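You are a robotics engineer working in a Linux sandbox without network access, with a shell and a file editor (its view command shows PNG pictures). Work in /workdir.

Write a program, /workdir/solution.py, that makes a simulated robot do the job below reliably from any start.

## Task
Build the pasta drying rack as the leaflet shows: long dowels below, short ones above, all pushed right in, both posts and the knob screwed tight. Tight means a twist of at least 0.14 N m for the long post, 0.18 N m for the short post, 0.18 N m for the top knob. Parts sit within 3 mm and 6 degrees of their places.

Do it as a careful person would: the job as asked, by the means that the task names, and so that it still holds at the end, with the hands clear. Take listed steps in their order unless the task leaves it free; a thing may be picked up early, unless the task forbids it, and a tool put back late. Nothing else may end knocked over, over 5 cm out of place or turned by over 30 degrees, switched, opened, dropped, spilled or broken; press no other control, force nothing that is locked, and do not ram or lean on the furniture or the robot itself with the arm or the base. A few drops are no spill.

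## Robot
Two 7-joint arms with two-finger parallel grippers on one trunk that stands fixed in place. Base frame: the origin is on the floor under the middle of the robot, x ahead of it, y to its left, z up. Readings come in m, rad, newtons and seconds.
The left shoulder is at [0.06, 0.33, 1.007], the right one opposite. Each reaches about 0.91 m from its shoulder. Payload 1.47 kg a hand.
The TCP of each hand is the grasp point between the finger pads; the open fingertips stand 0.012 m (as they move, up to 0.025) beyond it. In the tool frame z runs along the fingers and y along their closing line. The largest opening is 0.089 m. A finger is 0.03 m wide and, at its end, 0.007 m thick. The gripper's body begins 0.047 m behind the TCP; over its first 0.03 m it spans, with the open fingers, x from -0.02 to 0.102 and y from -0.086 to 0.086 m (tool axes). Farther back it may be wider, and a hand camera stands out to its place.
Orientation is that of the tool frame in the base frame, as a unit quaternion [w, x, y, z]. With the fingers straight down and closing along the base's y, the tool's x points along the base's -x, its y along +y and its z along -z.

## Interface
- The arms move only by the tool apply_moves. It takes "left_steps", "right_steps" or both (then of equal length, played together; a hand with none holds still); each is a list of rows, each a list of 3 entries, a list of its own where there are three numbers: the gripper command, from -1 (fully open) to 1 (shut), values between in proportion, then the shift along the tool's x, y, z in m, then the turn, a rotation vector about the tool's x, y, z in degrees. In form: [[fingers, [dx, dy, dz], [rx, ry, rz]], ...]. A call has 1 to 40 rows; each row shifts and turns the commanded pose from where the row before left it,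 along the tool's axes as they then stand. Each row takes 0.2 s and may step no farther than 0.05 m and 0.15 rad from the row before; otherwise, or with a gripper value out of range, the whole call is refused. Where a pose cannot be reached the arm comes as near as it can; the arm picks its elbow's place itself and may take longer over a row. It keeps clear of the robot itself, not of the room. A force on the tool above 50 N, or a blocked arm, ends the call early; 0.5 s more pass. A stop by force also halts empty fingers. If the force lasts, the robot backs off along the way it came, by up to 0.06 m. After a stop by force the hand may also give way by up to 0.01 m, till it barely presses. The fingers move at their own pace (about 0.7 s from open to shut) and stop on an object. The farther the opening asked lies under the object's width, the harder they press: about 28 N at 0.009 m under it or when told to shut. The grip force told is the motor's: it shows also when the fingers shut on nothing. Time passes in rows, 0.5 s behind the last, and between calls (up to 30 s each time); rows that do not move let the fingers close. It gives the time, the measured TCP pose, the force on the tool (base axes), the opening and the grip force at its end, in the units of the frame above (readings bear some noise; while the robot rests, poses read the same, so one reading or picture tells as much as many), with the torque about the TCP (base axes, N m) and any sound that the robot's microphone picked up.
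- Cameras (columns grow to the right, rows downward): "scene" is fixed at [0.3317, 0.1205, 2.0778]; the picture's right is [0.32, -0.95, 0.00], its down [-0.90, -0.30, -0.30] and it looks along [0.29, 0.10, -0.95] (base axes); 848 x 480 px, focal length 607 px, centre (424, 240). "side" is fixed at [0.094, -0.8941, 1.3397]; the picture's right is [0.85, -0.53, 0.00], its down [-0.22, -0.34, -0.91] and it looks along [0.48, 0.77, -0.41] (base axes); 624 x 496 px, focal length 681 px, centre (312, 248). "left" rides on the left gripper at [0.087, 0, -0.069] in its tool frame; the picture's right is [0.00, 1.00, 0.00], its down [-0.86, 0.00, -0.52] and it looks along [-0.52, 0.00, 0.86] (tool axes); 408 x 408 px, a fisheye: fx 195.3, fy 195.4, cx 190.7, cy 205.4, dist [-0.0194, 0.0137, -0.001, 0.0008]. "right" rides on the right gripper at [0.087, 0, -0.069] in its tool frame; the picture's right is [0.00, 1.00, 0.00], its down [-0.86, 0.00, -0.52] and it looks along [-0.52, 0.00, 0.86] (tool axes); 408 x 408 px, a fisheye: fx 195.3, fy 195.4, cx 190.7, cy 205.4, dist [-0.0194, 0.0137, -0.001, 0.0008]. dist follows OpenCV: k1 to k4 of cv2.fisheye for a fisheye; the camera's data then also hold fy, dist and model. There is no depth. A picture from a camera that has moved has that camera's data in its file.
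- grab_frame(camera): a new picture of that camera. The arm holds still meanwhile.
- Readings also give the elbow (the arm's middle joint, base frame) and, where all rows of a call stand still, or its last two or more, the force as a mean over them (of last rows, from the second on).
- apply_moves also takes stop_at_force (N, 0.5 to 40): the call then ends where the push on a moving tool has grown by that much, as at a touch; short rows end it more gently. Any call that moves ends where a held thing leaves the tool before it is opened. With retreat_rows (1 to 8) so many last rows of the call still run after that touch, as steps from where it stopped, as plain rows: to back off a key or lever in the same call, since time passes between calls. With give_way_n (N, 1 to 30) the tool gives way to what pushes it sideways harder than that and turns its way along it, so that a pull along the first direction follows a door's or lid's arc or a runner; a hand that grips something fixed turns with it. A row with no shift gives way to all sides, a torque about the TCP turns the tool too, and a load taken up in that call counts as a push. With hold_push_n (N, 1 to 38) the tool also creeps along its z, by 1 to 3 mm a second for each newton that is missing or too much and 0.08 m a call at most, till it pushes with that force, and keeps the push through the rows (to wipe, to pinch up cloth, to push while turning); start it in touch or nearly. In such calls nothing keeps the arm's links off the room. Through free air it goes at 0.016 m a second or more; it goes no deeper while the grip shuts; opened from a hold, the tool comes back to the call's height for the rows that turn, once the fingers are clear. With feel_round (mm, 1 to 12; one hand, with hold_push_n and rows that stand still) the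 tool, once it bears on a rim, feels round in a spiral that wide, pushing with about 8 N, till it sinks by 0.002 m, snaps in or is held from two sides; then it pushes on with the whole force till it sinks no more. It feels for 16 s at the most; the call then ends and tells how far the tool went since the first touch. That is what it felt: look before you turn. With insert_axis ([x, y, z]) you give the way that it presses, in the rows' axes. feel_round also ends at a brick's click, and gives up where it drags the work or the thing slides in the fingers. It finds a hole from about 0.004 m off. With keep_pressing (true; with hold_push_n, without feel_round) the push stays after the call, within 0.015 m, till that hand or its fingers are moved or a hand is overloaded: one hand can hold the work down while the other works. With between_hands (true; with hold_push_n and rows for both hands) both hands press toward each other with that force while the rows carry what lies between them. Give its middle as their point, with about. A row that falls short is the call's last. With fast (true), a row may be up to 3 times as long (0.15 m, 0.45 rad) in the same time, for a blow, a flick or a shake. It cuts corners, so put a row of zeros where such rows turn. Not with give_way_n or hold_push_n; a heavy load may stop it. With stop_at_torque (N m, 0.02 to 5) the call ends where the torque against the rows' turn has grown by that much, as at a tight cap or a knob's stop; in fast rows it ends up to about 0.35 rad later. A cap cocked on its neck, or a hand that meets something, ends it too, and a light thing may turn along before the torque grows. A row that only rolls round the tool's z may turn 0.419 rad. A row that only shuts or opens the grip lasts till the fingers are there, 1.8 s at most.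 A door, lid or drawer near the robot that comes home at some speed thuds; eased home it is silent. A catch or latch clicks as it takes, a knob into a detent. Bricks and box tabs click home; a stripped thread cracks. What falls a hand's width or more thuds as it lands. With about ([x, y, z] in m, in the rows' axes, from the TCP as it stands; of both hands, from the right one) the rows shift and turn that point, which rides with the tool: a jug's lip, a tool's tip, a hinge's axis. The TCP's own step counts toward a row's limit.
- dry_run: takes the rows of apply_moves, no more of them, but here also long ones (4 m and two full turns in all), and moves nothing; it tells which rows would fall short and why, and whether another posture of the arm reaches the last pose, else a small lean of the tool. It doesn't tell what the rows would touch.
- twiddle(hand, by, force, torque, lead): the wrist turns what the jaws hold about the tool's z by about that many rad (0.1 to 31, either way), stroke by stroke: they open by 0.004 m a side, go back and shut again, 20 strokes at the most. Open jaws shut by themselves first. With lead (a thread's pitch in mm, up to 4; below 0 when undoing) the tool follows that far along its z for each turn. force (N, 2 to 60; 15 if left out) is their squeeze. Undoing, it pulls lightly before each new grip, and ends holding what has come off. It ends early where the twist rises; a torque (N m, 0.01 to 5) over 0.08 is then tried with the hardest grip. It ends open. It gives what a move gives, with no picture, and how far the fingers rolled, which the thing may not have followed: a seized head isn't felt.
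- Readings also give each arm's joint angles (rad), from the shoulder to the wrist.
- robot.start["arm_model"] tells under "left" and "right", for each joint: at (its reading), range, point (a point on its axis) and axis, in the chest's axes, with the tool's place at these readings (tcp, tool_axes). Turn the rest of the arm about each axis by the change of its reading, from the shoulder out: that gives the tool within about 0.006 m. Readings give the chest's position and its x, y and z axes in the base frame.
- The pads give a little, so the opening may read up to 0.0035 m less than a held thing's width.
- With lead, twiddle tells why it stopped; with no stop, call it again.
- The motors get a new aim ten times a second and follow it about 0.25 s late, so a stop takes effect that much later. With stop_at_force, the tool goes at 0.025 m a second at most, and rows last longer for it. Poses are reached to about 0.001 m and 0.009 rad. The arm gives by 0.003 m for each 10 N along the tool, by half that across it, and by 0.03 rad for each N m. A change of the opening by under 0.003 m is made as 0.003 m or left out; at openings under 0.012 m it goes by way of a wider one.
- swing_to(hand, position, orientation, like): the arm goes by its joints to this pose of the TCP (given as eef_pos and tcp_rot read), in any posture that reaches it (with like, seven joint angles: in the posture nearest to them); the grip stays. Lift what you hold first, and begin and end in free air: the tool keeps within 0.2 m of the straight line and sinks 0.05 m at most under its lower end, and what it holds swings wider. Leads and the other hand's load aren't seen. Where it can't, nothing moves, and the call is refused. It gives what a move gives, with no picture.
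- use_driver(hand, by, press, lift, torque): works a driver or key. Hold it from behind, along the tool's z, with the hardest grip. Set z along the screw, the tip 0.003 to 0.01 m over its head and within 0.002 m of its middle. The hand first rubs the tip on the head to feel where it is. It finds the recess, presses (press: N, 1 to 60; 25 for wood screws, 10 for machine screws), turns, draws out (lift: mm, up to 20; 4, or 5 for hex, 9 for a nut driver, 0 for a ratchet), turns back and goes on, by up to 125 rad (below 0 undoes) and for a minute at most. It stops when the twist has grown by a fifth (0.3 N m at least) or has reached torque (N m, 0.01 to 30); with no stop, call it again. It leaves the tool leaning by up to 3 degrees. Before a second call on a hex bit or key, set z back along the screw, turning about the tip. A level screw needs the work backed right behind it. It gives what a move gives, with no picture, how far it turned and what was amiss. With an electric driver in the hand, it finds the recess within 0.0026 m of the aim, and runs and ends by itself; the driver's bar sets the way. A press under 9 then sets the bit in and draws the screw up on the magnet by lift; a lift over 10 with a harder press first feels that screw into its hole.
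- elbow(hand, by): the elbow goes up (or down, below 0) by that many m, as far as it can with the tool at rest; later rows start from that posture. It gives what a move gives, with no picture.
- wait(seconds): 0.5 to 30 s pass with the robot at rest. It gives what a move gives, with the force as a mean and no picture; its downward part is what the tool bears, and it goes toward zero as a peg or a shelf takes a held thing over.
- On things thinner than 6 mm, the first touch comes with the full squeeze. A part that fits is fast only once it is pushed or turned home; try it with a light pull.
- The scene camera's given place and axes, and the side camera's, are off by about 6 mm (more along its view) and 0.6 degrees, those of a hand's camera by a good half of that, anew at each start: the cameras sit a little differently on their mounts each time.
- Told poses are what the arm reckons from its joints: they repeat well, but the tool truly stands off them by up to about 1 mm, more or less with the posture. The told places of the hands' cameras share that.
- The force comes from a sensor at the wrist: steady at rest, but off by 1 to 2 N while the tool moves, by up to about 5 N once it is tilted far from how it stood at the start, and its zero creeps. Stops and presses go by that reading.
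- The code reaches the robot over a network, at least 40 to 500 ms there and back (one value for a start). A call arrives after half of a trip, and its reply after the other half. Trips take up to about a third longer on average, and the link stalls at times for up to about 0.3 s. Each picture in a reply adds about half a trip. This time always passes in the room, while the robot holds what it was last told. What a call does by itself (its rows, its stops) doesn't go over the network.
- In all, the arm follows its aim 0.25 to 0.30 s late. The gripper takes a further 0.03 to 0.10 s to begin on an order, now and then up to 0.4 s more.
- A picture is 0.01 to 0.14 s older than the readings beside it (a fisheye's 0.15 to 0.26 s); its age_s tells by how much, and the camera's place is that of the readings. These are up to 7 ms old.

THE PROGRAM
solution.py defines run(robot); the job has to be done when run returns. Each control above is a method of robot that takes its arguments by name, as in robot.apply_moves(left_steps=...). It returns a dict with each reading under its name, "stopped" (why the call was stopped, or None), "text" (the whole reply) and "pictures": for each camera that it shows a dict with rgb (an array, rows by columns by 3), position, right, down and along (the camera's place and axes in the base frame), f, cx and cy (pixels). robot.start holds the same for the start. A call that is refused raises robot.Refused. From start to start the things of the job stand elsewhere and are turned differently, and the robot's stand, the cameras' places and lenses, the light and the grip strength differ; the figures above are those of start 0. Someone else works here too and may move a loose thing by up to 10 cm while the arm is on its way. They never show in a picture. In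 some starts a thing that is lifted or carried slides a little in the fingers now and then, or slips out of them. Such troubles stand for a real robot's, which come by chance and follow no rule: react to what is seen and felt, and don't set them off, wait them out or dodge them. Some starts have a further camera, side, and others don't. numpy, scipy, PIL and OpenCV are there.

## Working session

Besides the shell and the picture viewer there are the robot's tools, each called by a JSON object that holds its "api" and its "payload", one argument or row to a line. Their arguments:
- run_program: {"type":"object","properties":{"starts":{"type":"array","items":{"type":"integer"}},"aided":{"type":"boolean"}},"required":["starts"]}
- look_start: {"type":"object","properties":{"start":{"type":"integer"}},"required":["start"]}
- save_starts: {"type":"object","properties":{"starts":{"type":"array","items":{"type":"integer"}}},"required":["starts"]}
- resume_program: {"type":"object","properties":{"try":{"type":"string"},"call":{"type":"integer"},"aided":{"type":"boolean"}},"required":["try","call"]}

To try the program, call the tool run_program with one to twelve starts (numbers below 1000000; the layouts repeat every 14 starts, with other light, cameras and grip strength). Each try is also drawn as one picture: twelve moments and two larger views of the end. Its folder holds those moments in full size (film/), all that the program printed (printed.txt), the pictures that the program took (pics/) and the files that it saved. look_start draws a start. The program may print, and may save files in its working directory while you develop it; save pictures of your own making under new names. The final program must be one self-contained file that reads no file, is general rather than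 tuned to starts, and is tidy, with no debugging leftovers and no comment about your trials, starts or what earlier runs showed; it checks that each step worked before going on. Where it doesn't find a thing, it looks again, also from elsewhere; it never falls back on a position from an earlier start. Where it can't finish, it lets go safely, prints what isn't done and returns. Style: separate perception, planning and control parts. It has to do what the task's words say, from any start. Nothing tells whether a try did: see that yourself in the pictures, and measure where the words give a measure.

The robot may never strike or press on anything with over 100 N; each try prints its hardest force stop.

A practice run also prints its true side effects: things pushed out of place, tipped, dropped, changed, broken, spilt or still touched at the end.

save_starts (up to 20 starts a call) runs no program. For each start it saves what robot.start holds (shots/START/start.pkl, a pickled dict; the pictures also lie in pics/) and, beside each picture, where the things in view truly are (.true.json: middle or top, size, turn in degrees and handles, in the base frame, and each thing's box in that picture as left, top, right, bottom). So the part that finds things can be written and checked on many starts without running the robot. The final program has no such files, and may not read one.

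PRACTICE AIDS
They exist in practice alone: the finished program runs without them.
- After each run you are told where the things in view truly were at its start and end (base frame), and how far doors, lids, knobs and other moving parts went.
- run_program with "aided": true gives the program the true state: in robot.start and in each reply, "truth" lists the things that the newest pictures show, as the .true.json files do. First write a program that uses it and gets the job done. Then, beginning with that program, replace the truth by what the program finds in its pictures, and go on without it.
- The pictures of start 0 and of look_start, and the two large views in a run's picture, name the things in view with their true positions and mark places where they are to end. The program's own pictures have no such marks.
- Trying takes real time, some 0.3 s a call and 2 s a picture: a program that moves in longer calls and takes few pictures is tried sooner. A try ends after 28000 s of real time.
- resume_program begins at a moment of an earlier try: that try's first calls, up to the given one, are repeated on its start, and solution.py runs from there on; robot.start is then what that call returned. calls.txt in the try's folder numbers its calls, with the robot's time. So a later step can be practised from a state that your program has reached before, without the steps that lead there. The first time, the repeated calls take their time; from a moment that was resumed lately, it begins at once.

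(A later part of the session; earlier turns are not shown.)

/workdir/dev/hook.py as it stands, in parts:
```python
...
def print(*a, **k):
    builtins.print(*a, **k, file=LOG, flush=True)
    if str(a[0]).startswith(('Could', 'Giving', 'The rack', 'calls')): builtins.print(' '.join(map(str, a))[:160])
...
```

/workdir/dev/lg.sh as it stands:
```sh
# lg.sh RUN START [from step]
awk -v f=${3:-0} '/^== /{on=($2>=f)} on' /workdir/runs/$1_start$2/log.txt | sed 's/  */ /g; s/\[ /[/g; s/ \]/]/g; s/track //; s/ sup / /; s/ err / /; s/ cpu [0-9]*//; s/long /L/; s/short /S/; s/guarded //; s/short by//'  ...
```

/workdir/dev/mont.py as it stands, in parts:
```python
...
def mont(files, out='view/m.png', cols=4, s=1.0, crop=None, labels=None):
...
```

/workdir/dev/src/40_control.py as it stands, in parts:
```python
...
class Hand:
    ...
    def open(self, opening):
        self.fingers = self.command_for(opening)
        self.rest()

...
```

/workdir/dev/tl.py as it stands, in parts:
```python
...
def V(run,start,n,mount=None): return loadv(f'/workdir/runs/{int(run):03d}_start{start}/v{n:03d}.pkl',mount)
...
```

{"api": "run_program", "payload": {
  "starts": [33,41,52,70],
  "aided": true
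}}

```text
start 33: the program ran to its end; ended at 558 s after 380 calls; force stops 0; side effects: none; picture: runs/042_start33/film.png
truly, at the start (base frame, m): drying rack foot middle [0.687, 0.186, 0.757], turned -92.0 degrees; hub middle [0.613, 0.412, 0.758], turned -98.0 degrees; long dowel middle [0.681, 0.468, 0.761], turned -98.0 degrees; long dowel middle [0.687, 0.508, 0.761], turned -98.0 degrees; long dowel middle [0.692, 0.547, 0.761], turned -98.0 degrees; long dowel middle [0.698, 0.587, 0.761], turned -98.0 degrees; hub middle [0.608, -0.013, 0.758], turned -87.0 degrees; short dowel middle [0.671, -0.075, 0.761], turned -87.0 degrees; short dowel middle [0.673, -0.115, 0.761], turned -87.0 degrees; short dowel middle [0.675, -0.155, 0.761], turned -87.0 degrees; short dowel middle [0.677, -0.195, 0.761], turned -87.0 degrees; long post middle [0.797, 0.391, 0.816], turned -98.0 degrees; short post middle [0.793, -0.009, 0.795], turned -87.0 degrees; top knob middle [0.703, -0.013, 0.763], turned -87.0 degrees; grey rack tray middle [0.697, -0.098, 0.749], turned -87.0 degrees
truly, at the end (base frame, m): drying rack foot middle [0.603, 0.182, 0.757], turned -92.0 degrees; hub middle [0.603, 0.182, 0.881], turned 173.0 degrees; long dowel middle [0.623, 0.278, 0.877], turned 166.0 degrees; long dowel middle [0.687, 0.509, 0.761], turned -98.0 degrees; long dowel middle [0.692, 0.548, 0.761], turned -98.0 degrees; long dowel middle [0.698, 0.588, 0.761], turned -98.0 degrees; hub middle [0.608, -0.013, 0.758], turned -87.0 degrees; short dowel middle [0.671, -0.075, 0.761], turned -87.0 degrees; short dowel middle [0.673, -0.115, 0.761], turned -87.0 degrees; short dowel middle [0.675, -0.155, 0.761], turned -87.0 degrees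; short dowel middle [0.677, -0.195, 0.761], turned -87.0 degrees; long post middle [0.603, 0.182, 0.834], turned -143.0 degrees; short post middle [0.793, -0.009, 0.795], turned -87.0 degrees; top knob middle [0.703, -0.013, 0.763], turned -87.0 degrees
Could not push long dowel 1 in: [0.6 0.4 0.9] is out of reach of the left arm.
Could not push long dowel 1 in: [0.7 0.4 0.9] is out of reach of the left arm.
Could not push long dowel 1 in: [0.7 0.4 0.9] is out of reach of the left arm.
Could not push long dowel 1 in: [0.7 0.4 0.9] is out of reach of the left arm.
Giving up. Not done: push long dowel 1 in; turn the hub on; push long dowel 2 in; turn the hub on; push long dowel 3 in; turn the hub on; push long dowel 4 in; 
calls 380 t 557.5

start 41: the program ran to its end; ended at 1176 s after 844 calls; force stops 0; side effects: none; picture: runs/042_start41/film.png
truly, at the start (base frame, m): drying rack foot middle [0.733, 0.12, 0.757], turned 166.0 degrees; hub middle [0.615, 0.309, 0.758], turned -89.0 degrees; long dowel middle [0.674, 0.375, 0.761], turned -89.0 degrees; long dowel middle [0.674, 0.415, 0.761], turned -89.0 degrees; long dowel middle [0.673, 0.455, 0.761], turned -89.0 degrees; long dowel middle [0.673, 0.495, 0.761], turned -89.0 degrees; hub middle [0.657, -0.091, 0.758], turned -104.0 degrees; short dowel middle [0.699, -0.169, 0.761], turned -104.0 degrees; short dowel middle [0.689, -0.208, 0.761], turned -104.0 degrees; short dowel middle [0.68, -0.246, 0.761], turned -104.0 degrees; short dowel middle [0.67, -0.285, 0.761], turned -104.0 degrees; long post middle [0.8, 0.316, 0.816], turned -89.0 degrees; short post middle [0.835, -0.141, 0.795], turned -104.0 degrees; top knob middle [0.748, -0.119, 0.763], turned -104.0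 degrees; juice glass middle [0.6, 0.9, 0.945], turned -90.0 degrees
truly, at the end (base frame, m): drying rack foot middle [0.599, 0.069, 0.757], turned 179.0 degrees; hub middle [0.599, 0.069, 0.88], turned 137.0 degrees; long dowel middle [0.659, 0.134, 0.878], turned 137.0 degrees; long dowel middle [0.662, 0.008, 0.881], turned 46.0 degrees; long dowel middle [0.538, 0.006, 0.881], turned -44.0 degrees; long dowel middle [0.534, 0.133, 0.881], turned -135.0 degrees; hub middle [0.657, -0.091, 0.758], turned -104.0 degrees; short dowel middle [0.699, -0.169, 0.761], turned -104.0 degrees; short dowel middle [0.689, -0.208, 0.761], turned -104.0 degrees; short dowel middle [0.68, -0.246, 0.761], turned -104.0 degrees; short dowel middle [0.67, -0.285, 0.761], turned -104.0 degrees; long post middle [0.599, 0.069, 0.834], turned -116.0 degrees; short post middle [0.835, -0.141, 0.795], turned -104.0 degrees; top knob middle [0.748, -0.119, 0.763], turned -104.0 degrees; blue rack tray middle [0.699, 0.397, 0.749], turned -89.0 degrees; grey rack tray middle [0.717, -0.199, 0.749], turned -104.0 degrees
truly, parts that move: white pizza box left side turns from 90 (shut) to 0 (open) degrees: 0 at the start, 0 to 0 on the way, 0 at the end; white pizza box left front ear turns from 90 (shut) to 0 (open) degrees: -0 at the start, -0 to -0 on the way, -0 at the end; white pizza box left back ear turns from 90 (shut) to 0 (open) degrees: 0 at the start, 0 to 0 on the way, 0 at the end; white pizza box left lid wing turns from 90 (shut) to 0 (open) degrees: 0 at the start, 0 to 0 on the way, 0 at the end
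Could not push long dowel 1 in: the dowel does not go home.
Could not push long dowel 2 in: the dowel does not find the hole.
Could not push long dowel 3 in: the dowel does not find the hole.
Could not push long dowel 4 in: the dowel does not go home.
The rack is built.
calls 844 t 1176.3

start 52: the program ran to its end; ended at 1262 s after 913 calls; force stops 0; side effects: none; picture: runs/042_start52/film.png
truly, at the start (base frame, m): drying rack foot middle [0.698, -0.01, 0.757], turned -99.0 degrees; hub middle [0.61, 0.205, 0.758], turned -90.0 degrees; long dowel middle [0.67, 0.27, 0.761], turned -90.0 degrees; long dowel middle [0.67, 0.31, 0.761], turned -90.0 degrees; long dowel middle [0.67, 0.35, 0.761], turned -90.0 degrees; long dowel middle [0.67, 0.39, 0.761], turned -90.0 degrees; hub middle [0.651, -0.197, 0.758], turned -98.0 degrees; short dowel middle [0.702, -0.269, 0.761], turned -98.0 degrees; short dowel middle [0.696, -0.309, 0.761], turned -98.0 degrees; short dowel middle [0.691, -0.348, 0.761], turned -98.0 degrees; short dowel middle [0.686, -0.388, 0.761], turned -98.0 degrees; long post middle [0.795, 0.21, 0.816], turned -90.0 degrees; short post middle [0.834, -0.226, 0.795], turned -98.0 degrees; top knob middle [0.744, -0.214, 0.763], turned -98.0 degrees; blue rack tray middle [0.695, 0.295, 0.749], turned -90.0 degrees
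truly, at the end (base frame, m): drying rack foot middle [0.586, -0.053, 0.757], turned -86.0 degrees; hub middle [0.586, -0.053, 0.88], turned 126.0 degrees; long dowel middle [0.656, 0.001, 0.877], turned 128.0 degrees; long dowel middle [0.636, -0.125, 0.88], turned 35.0 degrees; long dowel middle [0.514, -0.104, 0.88], turned -55.0 degrees; long dowel middle [0.531, 0.019, 0.882], turned -142.0 degrees; hub middle [0.651, -0.197, 0.758], turned -98.0 degrees; short dowel middle [0.702, -0.269, 0.761], turned -98.0 degrees; short dowel middle [0.697, -0.309, 0.761], turned -98.0 degrees; short dowel middle [0.691, -0.349, 0.761], turned -98.0 degrees; short dowel middle [0.686, -0.388, 0.761], turned -98.0 degrees; long post middle [0.586, -0.053, 0.834], turned -109.0 degrees; short post middle [0.834, -0.226, 0.795], turned -98.0 degrees; top knob middle [0.744, -0.215, 0.763], turned -98.0 degrees; blue rack tray middle [0.695, 0.293, 0.749], turned -90.0 degrees; grey rack tray middle [0.723, -0.297, 0.749], turned -98.0 degrees
truly, parts that move: white pizza box left side turns from 90 (shut) to 0 (open) degrees: 0 at the start, 0 to 0 on the way, 0 at the end; white pizza box left front ear turns from 90 (shut) to 0 (open) degrees: -0 at the start, -0 to -0 on the way, -0 at the end; white pizza box left back ear turns from 90 (shut) to 0 (open) degrees: 0 at the start, 0 to 0 on the way, 0 at the end
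Could not push long dowel 1 in: the dowel does not find the hole.
Could not push long dowel 3 in: the dowel does not go home.
Could not push long dowel 4 in: the dowel does not go home.
The rack is built.
calls 913 t 1262.2

start 70: the program ran to its end; ended at 760 s after 447 calls; force stops 0; side effects: none; picture: runs/042_start70/film.png
truly, at the start (base frame, m): drying rack foot middle [0.687, 0.19, 0.757], turned 170.0 degrees; hub middle [0.599, 0.401, 0.758], turned -92.0 degrees; long dowel middle [0.661, 0.464, 0.761], turned -92.0 degrees; long dowel middle [0.663, 0.504, 0.761], turned -92.0 degrees; long dowel middle [0.664, 0.544, 0.761], turned -92.0 degrees; long dowel middle [0.666, 0.584, 0.761], turned -92.0 degrees; hub middle [0.644, -0.01, 0.758], turned -84.0 degrees; short dowel middle [0.71, -0.069, 0.761], turned -84.0 degrees; short dowel middle [0.714, -0.108, 0.761], turned -84.0 degrees; short dowel middle [0.718, -0.148, 0.761], turned -84.0 degrees; short dowel middle [0.722, -0.188, 0.761], turned -84.0 degrees; long post middle [0.784, 0.4, 0.816], turned -92.0 degrees; short post middle [0.829, 0.003, 0.795], turned -84.0 degrees; top knob middle [0.739, -0.005, 0.763], turned -84.0 degrees
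truly, at the end (base frame, m): drying rack foot middle [0.601, 0.19, 0.757], turned 167.0 degrees; hub middle [0.601, 0.19, 0.88], turned -110.0 degrees; long dowel middle [0.519, 0.223, 0.877], turned -112.0 degrees; long dowel middle [0.639, 0.278, 0.878], turned 156.0 degrees; long dowel middle [0.664, 0.543, 0.761], turned -92.0 degrees; long dowel middle [0.665, 0.583, 0.761], turned -92.0 degrees; hub middle [0.644, -0.01, 0.758], turned -84.0 degrees; short dowel middle [0.71, -0.069, 0.761], turned -84.0 degrees; short dowel middle [0.714, -0.108, 0.761], turned -84.0 degrees; short dowel middle [0.718, -0.148, 0.761], turned -84.0 degrees; short dowel middle [0.722, -0.188, 0.761], turned -84.0 degrees; long post middle [0.601, 0.19, 0.834], turned -141.0 degrees; short post middle [0.829, 0.003, 0.795], turned -84.0 degrees; top knob middle [0.739, -0.005, 0.763], turned -84.0 degrees
Could not push long dowel 2 in: the dowel does not go home.
Could not push long dowel 2 in: [0.7 0.3 0.9] is out of reach of the left arm.
Could not push long dowel 2 in: [0.7 0.3 0.9] is out of reach of the left arm.
Could not push long dowel 2 in: [0.7 0.3 0.9] is out of reach of the left arm.
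Giving up. Not done: push long dowel 2 in; turn the hub on; push long dowel 3 in; turn the hub on; push long dowel 4 in; turn the hub on
calls 447 t 759.7
```

```bash
cd /workdir; sh dev/lg.sh 042 33 6 1500; sh dev/lg.sh 042 70 6 3000
```

```text
== 6 push Ldowel 1 in call 221 t 335 | #29 Ldowel 0.92 [0.8 1. 0.2] dyaw 0.3 slope 0.0; #30 Ldowel 1.00 [-0.4 0.9 0.2] dyaw 0.3 slope 0.0; rack #31 [602 183] [0.2 1.8]; rack #32 [602 183] [1.3 -2.8]; load moved [0. 1.6 0.8] #32 Ldowel 0.79 [0.1 1.9 1.1] dyaw 0.1 slope 0.1; hole 77.9 -1.1; rack #33 [602 183] [-0.7 -1.5]; rack #34 [602 183] [0.7 2.]; hole 75.5 -3.5; l stop Sby [1.9 9.6 0.3] F [-0.2 1.1 0.3]; l end Sby [0.9 3.2 -0.] F [1. 4.4 -0.7]; press 0.5/9 0.9/13 1.0/18 1.9/23 3.7/26 5.3/28; eased [3.7 -1.9 0.6] [6.3 1.5 -0.1] w 58.0; rack #35 [599 182] [0.2 1.]; spokes 3.2 1.7; OUT 11.3 true 10.8 tilt 89 yaw -7; OUT 11.2 sag 0.5 true 10.8 tilt 90 yaw -7;Could not push Ldowel 1 in: [0.6 0.4 0.9] is out of reach of the left arm.;
== 6 push Ldowel 1 in call 291 t 431 | rack #37 [603 182] [-0.2 0.5]; spokes -1.0 1.7; OUT 10.6 true 10.1 tilt 92 yaw -7; rack #38 [603 182] [-1.1 -1.1]; rack #39 [603 182] [0.1 0.7]; spokes 0.0 1.7; OUT 10.4 true 10.1 tilt 92 yaw -7; OUT 10.9 sag 2.6 true 10.1 tilt 92 yaw -7;Could not push Ldowel 1 in: [0.7 0.4 0.9] is out of reach of the left arm.;
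== 6 push Ldowel 1 in call 321 t 474 | rack #41 [603 182] [-0.1 0.9]; spokes 0.0 1.7; OUT 10.2 true 10.1 tilt 92 yaw -7; rack #42 [603 182] [-0.7 -1.2]; rack #43 [603 182] [0.3 1.1]; spokes -1.0 1.7; OUT 10.2 true 10.5 tilt 91 yaw -7; OUT 10.5 sag 0.9 true 10.5 tilt 91 yaw -7;Could not push Ldowel 1 in: [0.7 0.4 0.9] is out of reach of the left arm.;
== 6 push Ldowel 1 in call 350 t 514 | rack #45 [603 182] [-0.5 0.8]; spokes 0.0 1.7; OUT 10.6 true 10.3 tilt 92 yaw -8; rack #46 [603 182] [-1.2 -1.2]; rack #47 [603 182] [-0.2 0.9]; spokes 0.5 1.2; OUT 11.2 true 10.3 tilt 91 yaw -7; OUT 11.3 sag 0.8 true 10.5 tilt 91 yaw -7;Could not push Ldowel 1 in: [0.7 0.4 0.9] is out of reach of the left arm.;Giving up. Not done: push Ldowel 1 in; turn the hub on; push long dowel 2 in; turn the hub on; push long dowel 3 in; turn the hub on; push long dowel 4 in; turn the hub on;calls 380 t 557.5;spot [595. 186.7 741.1];


== 6 push Ldowel 1 in call 228 t 406 | #29 Ldowel 0.98 [0.1 -1.4 0.3] dyaw -0.0 slope 0.0; #30 Ldowel 1.00 [-0.6 -1.2 0.3] dyaw 0.0 slope 0.0; rack #31 [599 191] [0.2 0.4]; rack #32 [599 191] [-0.4 -0.9]; load moved [0.3 -0.6 -0.2] #32 Ldowel 0.76 [0.1 0.9 0.2] dyaw 0.0 slope 0.1; hole 85.2 -0.8; rack #33 [599 191] [-0.9 -0.1]; rack #34 [599 191] [0.1 1.1]; hole 82.3 -3.7; l end Sby [0. 4.2 -0.1] F [-1.2 5.1 0.5]; press 0.3/9 2.5/12 7.2/14 8.7/17 11.9/20 12.0/25; eased [0.5 -0.1 0.] [2.7 -0.4 0.2] w 57.6; rack #35 [599 191] [-0.1 1.1]; spokes 1.8 0.0; OUT -1.1 true 0.4 tilt 90 yaw -2;
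== 7 turn the hub on call 286 t 498 |
== 8 push Ldowel 2 in call 299 t 524 | #36 Ldowel 0.98 [-0.5 -0.4 0.3] dyaw -0.1 slope 0.0; #37 Ldowel 1.00 [-0.9 -0.6 0.3] dyaw 0.1 slope 0.0; rack #38 [599 191] [-0.3 0.9]; rack #39 [599 191] [0.2 -1.]; load moved [0.1 1.2 -1.3] #39 Ldowel 0.72 [-0.1 0.7 -0.] dyaw 0.2 slope -0.1; hole 92.7 -0.3; rack #40 [599 191] [-0.6 -0.]; rack #41 [599 191] [0.3 0.3]; hole 88.7 -4.3; l stop Sby [-0.5 11. 0.9] F [-0.8 1.5 -0.4]; l end Sby [0.5 3.6 -0.6] F [-1.3 5.5 0.5]; press 0.1/10 0.2/15 0.4/19 0.7/22 0.8/27; eased [1.6 -0.4 0.5] [3.7 2.3 -0.3] w 58.0; rack #42 [598 191] [0.7 -0.8]; spokes 0.5 0.2; OUT 10.4 true 10.0 tilt 89 yaw -5; OUT 10.2 sag -0.6 true 10.0 tilt 89 yaw -5; l stop Sby [0.7 14.3 -0.7] F [0. 0.9 0.1]; ! apply_moves 638.3 ['stopped in row 1 (right hand): the arm was blocked; the commanded pose is now the measured one']; press 0.3/4 0.5/8 0.7/13 0.8/18 0.9/23 1.8/26 4.0/30 3.5/0; eased [0. 0.3 0.6] [3.4 -0.7 1.] w 58.0; rack #44 [597 191] [0.5 -1.]; spokes 2.0 -0.3; OUT 9.0 true 8.0 tilt 90 yaw -5; OUT 8.8 sag -0.2 true 8.0 tilt 90 yaw -5; l stop Sby [0.7 13.7 -0.6] F [-0.7 1. -0.5]; ! apply_moves 672.2 ['stopped in row 1 (right hand): the arm was blocked; the commanded pose is now the measured one']; press 0.0/6 0.3/10 0.6/14 0.7/19 0.8/23 1.0/28 0.9/33 0.7/1; eased [0.3 -0.1 0.5] [2.8 -0.9 0.5] w 57.6; rack #46 [596 191] [0.8 -1.4]; spokes -1.5 -0.3; OUT 8.6 true 7.0 tilt 90 yaw -4;Could not push Ldowel 2 in: the dowel does not go home.;
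== 8 push Ldowel 2 in call 414 t 701 | rack #47 [601 190] [0.1 0.2]; spokes -22.5 0.2; rack #48 [601 190] [0.2 -0.1]; spokes -1.0 -0.8; OUT 6.9 true 6.9 tilt 92 yaw -4; rack #49 [601 190] [-0.4 -0.2];Could not push Ldowel 2 in: [0.7 0.3 0.9] is out of reach of the left arm.;
== 8 push Ldowel 2 in call 443 t 755 |Could not push Ldowel 2 in: [0.7 0.3 0.9] is out of reach of the left arm.;
== 8 push Ldowel 2 in call 445 t 757 |Could not push Ldowel 2 in: [0.7 0.3 0.9] is out of reach of the left arm.;Giving up. Not done: push Ldowel 2 in; turn the hub on; push long dowel 3 in; turn the hub on; push long dowel 4 in; turn the hub on;calls 447 t 759.7;spot [595. 189.4 740.];
```

```bash
cd /workdir; sh dev/lg.sh 042 41 6 2600
```

```text
== 6 push Ldowel 1 in call 224 t 349 | #29 Ldowel 1.00 [0.3 -0.8 0.7] dyaw 0.6 slope 0.0; #30 Ldowel 1.00 [-0.6 -0.4 0.7] dyaw 0.5 slope 0.0; rack #31 [597 120] [0.6 0.4]; rack #32 [597 120] [0.1 -1.3]; load moved [0.2 0.1 -0.2] #32 Ldowel 0.77 [0.6 1. 0.4] dyaw 0.1 slope 0.1; hole 96.2 -0.8; rack #33 [597 120] [-0.5 -0.9]; rack #34 [597 120] [0.4 0.4]; hole 92.9 -4.1; l end Sby [-0.9 4. 0.3] F [-2.3 5.7 1.3]; press 0.0/9 0.4/13 0.6/17 0.8/22 4.9/23 5.5/27; eased [1.3 -0.7 0.8] [4.1 -0.8 0.5] w 57.6; rack #35 [597 119] [0. 1.1]; spokes 1.8 0.6; OUT 5.5 true 7.3 tilt 91 yaw -4; OUT 5.6 sag 1.3 true 7.3 tilt 91 yaw -4; l stop Sby [-0. 15.5 -0.7] F [0.4 1.5 -0.2]; ! apply_moves 448.1 ['stopped in row 1 (right hand): the arm was blocked; the commanded pose is now the measured one']; press -0.3/5 0.2/10 0.6/14 0.6/18 0.5/23 0.7/26 1.9/31 2.4/32 2.9/34 2.0/2; eased [-0.1 0.5 0.8] [3.4 0.3 0.2] w 57.6; rack #37 [595 119] [-0.2 0.1]; spokes -0.5 0.1; OUT 4.9 true 5.3 tilt 91 yaw -3; OUT 5.0 sag 0.9 true 5.3 tilt 91 yaw -3; l stop Sby [-0.5 14.1 -0.3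] F [-0.1 1.5 0.3]; press 0.3/6 0.5/10 0.7/15 0.9/19 0.9/24 1.0/29 1.4/31 1.9/33 2.4/34 3.5/32 3.7/34 6.0/29 15.0/30 15.3/35; eased [1.9 -1.7 0.5] [-1.2 -1.3 0.2] w 56.1; rack #39 [588 109] [0.8 -2.6]; spokes -8.0 0.1; rack #40 [588 109] [1. -2.6]; spokes 0.0 0.1; OUT 2.7 true -0.7 tilt 91 yaw 0;Could not push Ldowel 1 in: the dowel does not go home.;
== 6 push Ldowel 1 in call 351 t 511 | rack #41 [588 106] [0.6 0.9]; spokes 3.2 -0.6; OUT -0.1 true 1.0 tilt 91 yaw 0; rack #42 [588 106] [-0.5 -0.]; rack #43 [588 106] [0.8 0.2]; spokes -0.2 0.1; OUT 0.2 true 0.0 tilt 91 yaw -1;
== 7 turn the hub on call 368 t 535 |
== 8 push Ldowel 2 in call 383 t 560 | #44 Ldowel 1.00 [0.2 -0.8 0.7] dyaw -0.2 slope 0.0; #45 Ldowel 1.00 [-1.1 -1.2 0.7] dyaw -0.5 slope 0.0; l end Sby [-0.3 -0.1 -0.2] F [-2.1 4.7 1.8]; rack #46 [596 105] [-0.4 1.]; rack #47 [596 105] [0.3 -1.5]; load moved [0.2 0.8 -1.] #47 Ldowel 0.81 [0.6 1.2 0.] dyaw 0.1 slope -0.3; hole 85.2 -0.8; rack #48 [596 105] [-0.9 -0.6]; rack #49 [596 105] [0.1 0.1]; hole 80.8 -4.2; l stop Sby [1.7 11.7 -0.2] F [-0.4 0.9 -0.3]; l stop Sby [1.7 9.6 1.3] F [-0.2 0.8 0.6]; l stop Sby [1.8 7.8 -0.] F [-0.2 1. 0.2]; l end Sby [1.1 4.4 -0.6] F [1.2 4.6 0.5]; l end Sby [1. 5.4 -0.4] F [0.8 5.6 -0.3]; l end Sby [1.2 5.9 -0.3] F [1.3 5.8 0.3]; l end Sby [1.9 6. -0.1] F [1.3 6. 0.1];Could not push Ldowel 2 in: the dowel does not find the hole.;
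== 8 push Ldowel 2 in call 458 t 662 | rack #50 [598 100] [0.4 0.8]; rack #51 [598 100] [0.8 -1.2]; load moved [-0. -0.5 0.1] #51 Ldowel 0.83 [0.6 1.2 -0.3] dyaw 0.1 slope 0.1; hole 101.8 -1.2; rack #52 [598 100] [0.1 -1.]; rack #53 [599 99] [-0.4 0.9]; hole 97.7 -4.3; l stop Sby [-1.9 7. 0.3] F [0.2 -2.6 -0.6]; press 0.5/2 0.6/8 0.9/13 1.1/18 4.1/20 11.4/17 16.2/20 18.3/23 19.1/27; eased [0.8 0.3 0.3] [2.8 2.2 -0.1] w 57.6; rack #54 [599 98] [0.2 0.]; spokes 0.8 -1.6; OUT 4.0 true 4.1 tilt 90 yaw -3; OUT 3.5 sag -0.1 true 4.1 tilt 91 yaw -3; l stop Sby [-1.7 15.5 -0.4] F [-0.6 0.7 0.1]; ! apply_moves 730.7 ['stopped in row 1 (right hand): the arm was blocked; the commanded pose is now the measured one']; press 0.3/4 0.8/8 1.0/13 1.1/17 2.3/21 3.2/25 3.7/28 4.4/32 5.4/1; eased [0.4 -0.1 0.1] [2.2 -2.2 0.5] w 57.6; rack #56 [596 98] [0.5 -1.1]; spokes -0.2 -1.3; OUT 1.1 true -0.0 tilt 90 yaw -2;
== 9 turn the hub on call 522 t 739 |
== 10 push Ldowel 3 in call 535 t 764 | #57 Ldowel 1.00 [0.4 -0.8 0.7] dyaw -0.1 slope 0.0; #58 Ldowel 1.00 [-0.1 -1. 0.7] dyaw -0.4 slope 0.0; l end Sby [0.2 -0.3 0.1] F [-1.5 4.3 1.8]; rack #59 [602 101] [-0.4 0.9]; rack #60 [602 101] [-0.3 -1.3]; load moved [0.3 1.1 -0.8] #60 Ldowel 0.77 [0.2 1.6 -0.5] dyaw 0.4 slope 0.2; hole 89.1 -0.9; rack #61 [602 101] [-0.9 -0.8]; rack #62 [602 101] [0.4 -0.1]; hole 85.5 -4.5; l stop Sby [1.2 12.2 0.7] F [0.6 1.3 0.5]; l stop Sby [0.5 7.8 0.3] F [-0.6 0.9 -0.4]; l stop Sby [0.7 6.1 0.] F [-0.1 0.8 -0.4]; l end Sby [0.1 4.4 0.7] F [-0.6 4.7 1.6]; l end Sby [0. 3.7 0.4] F [-0.4 4.4 1.2]; l end Sby [0.5 3.2 -1.] F [0.2 3.3 -1.7]; l end Sby [1.2 4.7 -0.4] F [0. 6.1 0.1];Could not push Ldowel 3 in: the dowel does not find the hole.;
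== 10 push Ldowel 3 in call 607 t 864 | rack #63 [604 85] [-0.1 0.8]; rack #64 [604 85] [-0.2 -1.2]; load moved [0.2 -0.3 -0.1] #64 Ldowel 0.80 [0.8 1.4 -0.4] dyaw 0.1 slope 0.2; hole 86.1 -0.9; rack #65 [604 85] [-0.7 -0.3]; rack #66 [604 85] [0.3 0.3]; hole 83.6 -3.4; l end Sby [0.9 5.2 0.6] F [-1.5 6.5 1.3]; press 0.3/11 0.5/15 0.6/20 3.9/21 9.9/20 11.6/25 12.8/28; eased [1. -0.4 0.5] [2.2 1. -0.2] w 57.6; rack #67 [603 84] [0.7 0.4]; spokes 1.5 -0.6; OUT -0.3 true 0.4 tilt 90 yaw -3;
== 11 turn the hub on call 645 t 909 |
== 12 push Ldowel 4 in call 659 t 933 | #68 Ldowel 0.94 [0.6 -0.8 0.7] dyaw -0.3 slope 0.0; #69 Ldowel 1.00 [-0.4 -0.6 0.7] dyaw -0.3 slope 0.0; l end Sby [-0.5 -0.7 -0.3] F [-2.4 4.8 1.8]; rack #70 [605 88] [0.9 -0.6]; rack #71 [605 88] [0.1 -1.2]; load moved [0.4 -0.4 -0.1] #71 Ldowel 0.78 [0.5 0.2 1.1] dyaw 0.2 slope 0.1; hole 91.4 -0.6; rack #72 [605 88] [-0.3 -0.7]; rack #73 [605 88] [0.6 -0.3]; hole 87.6 -3.4; l stop Sby [0.2 9.6 0.9] F [-1.6 1. 0.]; l end Sby [0.3 2.5 -0.8] F [-0.1 4.3 -0.8]; press -0.3/9 -0.2/12 -0.1/16 0.1/21 0.8/25 2.8/26 12.6/22 18.2/23 27.1/22; eased [1. -1. 1.3] [3.8 0.8 -0.8] w 58.1; rack #74 [603 86] [1. 0.3]; spokes 1.0 -3.2; OUT 10.0 true 11.0 tilt 89 yaw -7; OUT 9.8 sag -1.1 true 11.0 tilt 89 yaw -7; l stop Sby [1.6 14.5 -0.5] F [-0.2 1. -0.4]; press 0.3/5 0.4/10 0.6/15 0.6/20 0.9/24 1.3/29 3.5/32 3.3/33 3.5/33 3.8/33 4.3/34 10.3/28 10.2/33; eased [0.9 -1. 0.1] [2.5 1.5 -0.5] w 56.1; rack #76 [596 79] [3.7 1.3]; spokes -4.5 0.8; OUT 6.7 true 7.8 tilt 91 yaw -1; OUT 6.4 sag 1.7 true 7.6 tilt 91 yaw -1; l stop Sby [1.4 13.9 0.1] F [-0.1 1.3 -0.6]; press -0.0/6 0.1/10 0.2/14 0.3/20 1.6/23 1.7/28 2.4/32 2.1/34 2.7/33 3.4/34 3.5/34 5.7/33 6.3/33 6.6/34; eased [1.6 -2.9 1.6] [-0.4 -1.5 -0.6] w 56.3; rack #78 [595 76] [-0.3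 -0.7]; spokes -1.5 -1.2; OUT 4.0 true 3.7 tilt 93 yaw -2;Could not push Ldowel 4 in: the dowel does not go home.;
== 12 push Ldowel 4 in call 790 t 1101 | rack #79 [597 67] [0.7 2.2]; spokes 1.0 -1.2; OUT 1.5 true 4.5 tilt 90 yaw -3; rack #80 [597 67] [0.3 0.]; rack #81 [597 67] [1.6 1.]; spokes 0.2 -0.9; OUT 2.8 true 4.5 tilt 90 yaw -3; OUT 2.6 sag 0.7 true 4.5 tilt 90 yaw -3; l stop Sby [1.7 16.3 -0.] F [0.1 1.4 0.]; press 0.2/6 0.6/10 0.8/15 0.8/21 1.1/26 2.4/31 2.8/34; eased [0.1 -0.5 0.3] [3. 0.7 -0.2] w 58.1; rack #83 [596 67] [0.7 0.1]; spokes 1.0 -0.9; OUT 1.9 true 2.4 tilt 89 yaw -3;
== 13 turn the hub on call 830 t 1155 |The rack is built.;calls 844 t 1176.3;spot [595. 119.3 740.];
```

```bash
cd /workdir; cat dev/t16.py; cat dev/mont.py; sh dev/lg.sh 042 52 6 1500
```

```text
exec(open('/workdir/dev/t14.py').read().split("OLD=None")[0])
import os
def shot(s,cam='scene'):
    st=pickle.load(open(f'/workdir/shots/{s}/start.pkl','rb')); p=st['pictures'][cam]
    v=View(p,np.zeros(6),grippers(st) if cam!='scene' else ()); v.raw=np.asarray(p['rgb']); v.state=st
    v.T=json.load(open(f'/workdir/shots/{s}/pics/000_{cam}.true.json'))['things']; v.truth=true_things(v.T); return v
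def bare_eyes():
    hands={n:types.SimpleNamespace(chain=types.SimpleNamespace(shoulder=np.array([0.06,0.33*g,1.0])),held=None) for n,g in (('left',1),('right',-1))}
    return Eyes(types.SimpleNamespace(hands=hands))
import sys, argparse, pickle, numpy as np
from PIL import Image, ImageDraw
def load(f):
    if isinstance(f, np.ndarray): return Image.fromarray(f)
    if f.endswith('.pkl'): return Image.fromarray(pickle.load(open(f,'rb'))['pic']['rgb'])
    return Image.open(f).convert('RGB')
def mont(files, out='view/m.png', cols=4, s=1.0, crop=None, labels=None):
    ims=[]
    for i,f in enumerate(files):
        im=load(f)
        if crop: im=im.crop(crop)
        im=im.resize((int(im.width*s),int(im.height*s)),Image.LANCZOS if s!=1 else Image.NEAREST)
        lab = labels[i] if labels else (f.split('/')[-1] if isinstance(f,str) else '')
        ImageDraw.Draw(im).text((3,3),lab,fill=(255,255,0)); ims.append(im)
    w=max(i.width for i in ims); h=max(i.height for i in ims); rows=(len(ims)+cols-1)//cols
    M=Image.new('RGB',(w*min(cols,len(ims)),h*rows))
    for k,im in enumerate(ims): M.paste(im,((k%cols)*w,(k//cols)*h))
    M.save(out)
if __name__=='__main__':
    ap=argparse.ArgumentParser(); ap.add_argument('files',nargs='+'); ap.add_argument('-o',default='view/m.png'); ap.add_argument('-c',type=int,default=4); ap.add_argument('-s',type=float,default=1); ap.add_argument('--crop',type=int,nargs=4)
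    a=ap.parse_args(); mont(a.files,a.o,a.c,a.s,crop=a.crop)

== 6 push Ldowel 1 in call 254 t 392 | #31 Ldowel 0.98 [-1.2 -0.6 0.5] dyaw -0.1 slope 0.0; #32 Ldowel 0.95 [-2.4 -0.6 0.5] dyaw 0.2 slope 0.0; rack #33 [597 -9] [-0.4 2.]; rack #34 [597 -9] [0.5 -0.4]; load moved [-0.6 -0.8 0.2] #34 Ldowel 0.76 [-1. 2.3 0.6] dyaw 0.0 slope 0.1; hole 90.5 -0.5; rack #35 [597 -9] [0.1 0.7]; rack #36 [597 -9] [-0.4 2.3]; hole 87.3 -3.7; l stop Sby [1.8 11.9 0.1] F [0. 1.5 0.]; l stop Sby [-0.7 8.8 -0.8] F [-0.6 1.2 -1.5]; l stop Sby [1.1 7.4 1.1] F [0.1 0.6 0.2]; l end Sby [0.8 4.9 0.6] F [-0.9 6.6 2.1]; l end Sby [0.8 5.4 0.7] F [-1. 6.7 1.7]; l end Sby [0.3 4.2 -1.1] F [0.9 4.6 -1.5]; l stop Sby [0.5 6.4 -0.3] F [-0.1 1.5 -0.4];Could not push Ldowel 1 in: the dowel does not find the hole.;
== 6 push Ldowel 1 in call 333 t 498 | rack #37 [601 -24] [-0.3 1.7]; rack #38 [601 -24] [0.3 -0.1]; load moved [-0.2 -0.1 0.4] #38 Ldowel 0.81 [-1. 1.8 0.5] dyaw -0.1 slope 0.0; hole 88.0 -0.0; rack #39 [601 -24] [-0.3 0.5]; rack #40 [601 -24] [-0.3 1.2]; hole 85.7 -2.3; l stop Sby [1. 7.1 0.5] F [-0.4 1.7 -0.4]; press 0.4/6 0.6/10 0.6/13 2.2/16 10.0/16 12.7/19 12.6/26; eased [0.5 -0.4 1.2] [-0.7 1.4 2.5] w 57.6; rack #41 [600 -23] [-0.6 1.]; spokes 0.5 0.2; OUT -1.1 true 0.1 tilt 92 yaw -2;
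== 7 turn the hub on call 368 t 542 |
== 8 push Ldowel 2 in call 382 t 564 | #42 Ldowel 0.96 [-1.3 -0.7 0.5] dyaw 0.1 slope 0.0; #43 Ldowel 0.94 [-1.9 -0.8 0.5] dyaw 0.2 slope 0.0; rack #44 [601 -21] [-0.8 1.3]; rack #45 [601 -21] [1.4 -1.]; load moved [-0.8 -0. -0.2] #45 Ldowel 0.78 [-0.7 1.2 -0.2] dyaw 0.1 slope 0.0; hole 87.6 -0.4; rack #46 [601 -21] [-0.2 0.4]; rack #47 [601 -21] [-0.3 0.7]; hole 84.3 -3.7; l stop Sby [0.6 10.3 0.1] F [-0.8 1.5 -0.2]; l end Sby [0.5 3.4 -0.] F [-0.4 5.3 -0.1]; press 0.2/9 0.3/13 0.4/18 1.2/22 3.3/24 6.1/25 7.1/28; eased [0.9 0. -1.] [2.6 2.8 0.1] w 57.6; rack #48 [602 -22] [-0.6 0.6]; spokes 0.5 -1.2; OUT 5.3 true 5.3 tilt 88 yaw -3; OUT 5.1 sag -2.0 true 5.3 tilt 88 yaw -3; l stop Sby [1.2 14.3 -0.8] F [-0.2 0.9 -0.3]; press -0.2/5 -0.1/10 0.1/13 0.3/18 0.4/22 1.0/26 1.1/31 1.4/33 2.0/34 2.6/34 2.8/33 4.2/32 6.4/33 6.5/34; eased [1. -1.9 0.2] [-2.8 0.6 2.3] w 57.6; rack #50 [600 -24] [-0.3 1.9]; spokes 0.0 -0.7; OUT -0.1 true 0.4 tilt 90 yaw -3;
== 9 turn the hub on call 469 t 676 |
== 10 push Ldowel 3 in call 481 t 698 | #51 Ldowel 1.00 [-0. -1. 0.5] dyaw -0.1 slope 0.0; #52 Ldowel 0.99 [-2.3 -0.1 0.5] dyaw 0.2 slope 0.0; rack #53 [603 -19] [-1.3 1.4]; rack #54 [603 -19] [0.2 -0.3]; load moved [-0.8 -0.7 -0.2] #54 Ldowel 0.80 [-1.2 1.9 0.4] dyaw -0.2 slope -0.1; hole 91.2 0.2; rack #55 [603 -19] [-0.7 0.5]; rack #56 [602 -19] [0.4 0.9]; hole 88.3 -2.7; l stop Sby [0.9 10.5 -0.] F [-0.5 1.3 -0.1]; l stop Sby [0.2 9. -0.7] F [-0.6 1.1 -0.4]; l stop Sby [-0.2 8.5 1.3] F [0.2 0.7 -0.1]; l stop Sby [0.5 6.5 0.1] F [0.6 0.7 0.9]; l end Sby [1. 4.4 -0.3] F [-0.7 5.4 1.1]; press 0.1/4 0.3/7 0.5/12 0.5/15 0.9/19 3.1/22 11.1/22 20.5/22; eased [0.7 -1.1 1.2] [1.2 4.4 -1.6] w 57.6; rack #57 [602 -24] [-1. 2.4]; spokes -1.0 0.3; OUT 9.0 true 10.1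 tilt 86 yaw 0; OUT 8.9 sag -3.2 true 10.1 tilt 86 yaw 0; l stop Sby [0.6 12.8 -0.2] F [0. 0.4 0.2]; press -0.5/3 -0.4/8 -0.3/12 0.2/17 0.5/21 5.8/24 5.5/31 6.3/32 7.2/32 8.3/32 8.8/34 9.6/34 9.5/34; eased [0.5 -3.7 0.3] [-1.4 1.4 0.1] w 56.1; rack #59 [595 -28] [-0.9 1.7]; spokes -3.0 0.9; OUT 5.5 true 6.4 tilt 91 yaw 2; OUT 4.7 sag 1.4 true 6.5 tilt 91 yaw 2; l stop Sby [1.2 14.2 -0.5] F [0.1 1. 0.]; press 0.9/5 1.9/9 2.3/13 33.0/-0 40.4/-0 49.1/0 53.2/3 56.1/6 71.9/-0 74.9/6 75.5/10 75.7/15 76.1/19 76.5/23 76.9/27 77.1/32; eased [2.1 -5.6 0.7] [-1.5 -1.7 0.1] w 56.1; rack #61 [596 -31] [-8.1 -1.5]; spokes -8.8 -4.2; rack #62 [596 -31] [-7.9 -1.8]; spokes -0.2 -4.4; OUT 8.9 true 5.9 tilt 96 yaw -3;Could not push Ldowel 3 i
== 10 push Ldowel 3 in call 631 t 889 | rack #63 [596 -43] [-1.1 2.1]; spokes -3.0 -1.7; OUT 5.1 true 6.3 tilt 93 yaw -3; rack #64 [596 -43] [-0.1 1.1]; rack #65 [596 -42] [-0.6 1.5]; spokes 0.0 -1.7; OUT 4.8 true 5.3 tilt 93 yaw -3; OUT 4.8 sag 3.5 true 5.3 tilt 93 yaw -3; l stop Sby [5. 15.3 0.] F [0.1 0.6 -0.1]; press 0.4/6 0.5/10 0.8/16 1.0/20 1.0/25 1.6/30 3.0/36 3.0/36 3.1/35 3.5/36 3.6/35 4.2/36 4.9/35 5.4/35; eased [0.3 -0.9 0.] [1.6 1. 3.1] w 57.6; rack #67 [593 -44] [0.1 1.]; spokes -0.8 -0.5; OUT 2.5 true 3.7 tilt 90 yaw -2; OUT 2.5 sag -0.0 true 3.7 tilt 90 yaw -2; l stop Sby [4.8 15.8 -0.4] F [0.1 0.7 -0.1]; press 0.6/5 0.9/10 0.9/15 1.2/19 1.4/25 1.7/29 4.8/32 5.0/35; eased [0.9 -1.2 0.2] [2.1 1. 0.4] w 57.6; rack #69 [593 -44] [-0.6 0.6]; spokes 1.0 -0.2; OUT -0.7 true -0.1 tilt 90 yaw -2;
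== 11 turn the hub on call 701 t 980 |
== 12 push Ldowel 4 in call 716 t 1006 | #70 Ldowel 0.98 [-1. -0.3 0.5] dyaw -0.2 slope 0.0; #71 Ldowel 0.96 [-2.2 -0. 0.5] dyaw 0.2 slope 0.0; rack #72 [597 -40] [-0.3 1.8]; rack #73 [597 -40] [1. -0.6]; load moved [-0.9 -0. -0.3] #73 Ldowel 0.78 [-0.3 2.3 0.6] dyaw -0.2 slope 0.1; hole 89.2 0.2; rack #74 [597 -40] [-0.2 0.1]; rack #75 [597 -41] [-0.2 1.6]; hole 85.8 -3.2; l stop Sby [0.6 10.2 0.1] F [-0.9 0.1 0.3]; l end Sby [0.7 4.2 -0.1] F [-1.6 6. 0.7]; press 0.1/10 0.4/14 0.4/18 2.3/22 7.1/22 12.6/23 18.0/22 25.6/23; eased [0.8 -0.7 1.] [2.4 2.6 -0.4] w 57.6; rack #76 [597 -41] [-0.4 2.5]; spokes 0.0 -2.2; OUT 9.3 true 10.2 tilt 89 yaw -4; OUT 8.9 sag -0.4 true 10.2 tilt 89 yaw -4; l stop Sby [1.2 13.9 -0.3] F [0.4 1. 0.]; press 0.1/6 0.5/11 0.1/15 0.7/20 1.3/25 2.3/29 3.0/32 3.2/31 3.0/32 3.3/33 3.6/33 4.2/33 5.4/33 5.2/34 7.6/33 13.8/30 14.1/34; eased [1.1 -1.2 2.4] [-3.1 -0.3 2.1] w 56.7; rack #78 [587 -50] [-0.8 -4.6]; spokes -5.5 -0.2; OUT 9.8 true 5.4 tilt 92 yaw -2; OUT 9.6 sag 2.6 true 5.6 tilt 92 yaw -2; l stop Sby [2.2 15.7 -0.6] F [-0.1 0.5 -0.3]; press 7.8/0 14.9/0 23.6/1 31.6/0 39.3/0 47.7/-0 55.2/0 59.9/2 67.1/2 72.3/4 73.5/9 74.2/14 74.5/17 74.5/22 74.6/27 74.9/31 75.0/33; eased [1.2 -2.2 0.3] [-1.6 -0.8 -0.5] w 56.1; rack #80 [587 -50] [-3. -0.6]; spokes -4.8 -3.2; OUT 5.8 true 5.6 tilt 96 yaw -3;Could not push Ldowel 4 in: the dowel does not go home.;
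== 12 push Ldowel 4 in call 852 t 1179 | rack #81 [585 -51] [-0.4 1.6]; spokes -4.0 -2.2; OUT 4.6 true 5.6 tilt 93 yaw -3; rack #82 [585 -51] [-0.7 0.4]; rack #83 [585 -51] [-0.2 1.7]; spokes 0.0 -2.2; OUT 4.1 true 5.6 tilt 93 yaw -3; OUT 4.3 sag 4.0 true 5.6 tilt 93 yaw -3; l stop Sby [5.2 15.2 -0.4] F [0.3 1.1 0.3]; press -0.2/6 0.3/11 0.3/15 0.9/21 1.3/25 1.4/32 2.0/35 2.4/36 3.1/36 2.8/35 3.3/35 3.9/36 4.0/35 4.6/35 4.7/36; eased [0.2 -1.1 0.2] [1.5 1.4 0.2] w 57.6; rack #85 [583 -53] [0.5 1.9]; spokes 0.0 -0.9; OUT 1.6 true 2.8 tilt 89 yaw -2;
== 13 turn the hub on call 900 t 1241 |The rack is built.;calls 913 t 1262.2;spot [595. -10. 739.8];
```

```bash
cd /workdir; cat > dev/t24.py <<'E'
exec(open('/workdir/dev/t16.py').read())
ims=[];lab=[]
for s,n in ((41,47),(41,46),(41,49),(52,33),(52,36),(70,41)):
    v=V('042',s,n)
    hub=v.rack.hub(v.rack.tiers[-1]) if hasattr(v,'rack') else None
    print([k for k in vars(v)]) if not ims else None
    ims.append(v.raw if hasattr(v,'raw') else None); lab.append(f'{s} {n}')
mont(ims,cols=3,s=1.5,labels=lab)
E
python dev/t24.py; sed -n 1,40p dev/t14.py | cut -c1-220
```

```text
['mount', 'told_place', 'told_axes', 'focal', 'centre', 'fisheye', 'rgb', 'green', 'wood', 'free', 'raw', 'state', 'truth', 'T', 'job', 'camera', 'by']
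exec(open('/workdir/dev/tl.py').read())
import types,collections
np.set_printoptions(precision=1)
class H:
    def __init__(s,st,g,held): s.pose=g[:2]; s.held=held
    @property
    def load(s): return s.held.out_of(*s.pose)
def eyes_for(v):
    G=grippers(v.state); hands={n:H(v.state,G[i],v.job['hands'][s]['held']) for i,(n,s) in enumerate((('left',1),('right',-1)))}
    for n,h in hands.items(): h.chain=types.SimpleNamespace(shoulder=np.array([0.06,0.33*(1 if n=='left' else -1),1.0]))
    e=Eyes(types.SimpleNamespace(hands=hands)); vars(e).update(v.job['eyes']); return e
def files(runs,by):
    for r in runs:
        for f in sorted(glob.glob(f'/workdir/runs/{r}_start*/v*.pkl')):
            d=pickle.load(open(f,'rb'))
            if d['by'][0] in by: yield f
OLD=None
if len(sys.argv)>2:
    import re,textwrap
    OLD=textwrap.dedent(re.search(r'    def rack_place.*?\n\n',open('/workdir/runs/033_start7/solution.py').read(),re.S).group(0))
if __name__=='__main__':
    res=collections.defaultdict(list)
    for f in files(sys.argv[1].split(','),('watch_rack','check_load','start_dowel')):
        try: v=loadv(f)
        except Exception as ex: continue
        r=v.job['job']['rack']
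        if 'place' not in vars(r):
            vars(r).pop('top'); r.place=r.foot.place.copy(); r.stack=[(FOOT,0.0)]+[(k,z-r.place[2] if z>0.5 else z) for k,z in r.stack if k is not FOOT]
        if OLD: exec(OLD,globals()); Eyes.rack_place=rack_place
        e=eyes_for(v); top=r.parts[-1]
        T=[t for t in v.truth if t.kind is top.kind and np.linalg.norm(t.place-top.place)<0.03]
        if not T: continue
        for stud in (False,True):
            try: p=(e.rack_place(v,r,stud)-T[0].place)[:2]*1000
            except Trouble: p=np.array([99,99.])
            res[(stud,len(r.stack),'/'.join(v.by))].append((np.linalg.norm(p),f[14:]))
    for k in sorted(res):
        a=np.array([x[0] for x in res[k]]); print(k,len(a),'med %.1f max %.1f'%(np.median(a),a.max()),[x[1] for x in res[k] if x[0]>2][:4])
```

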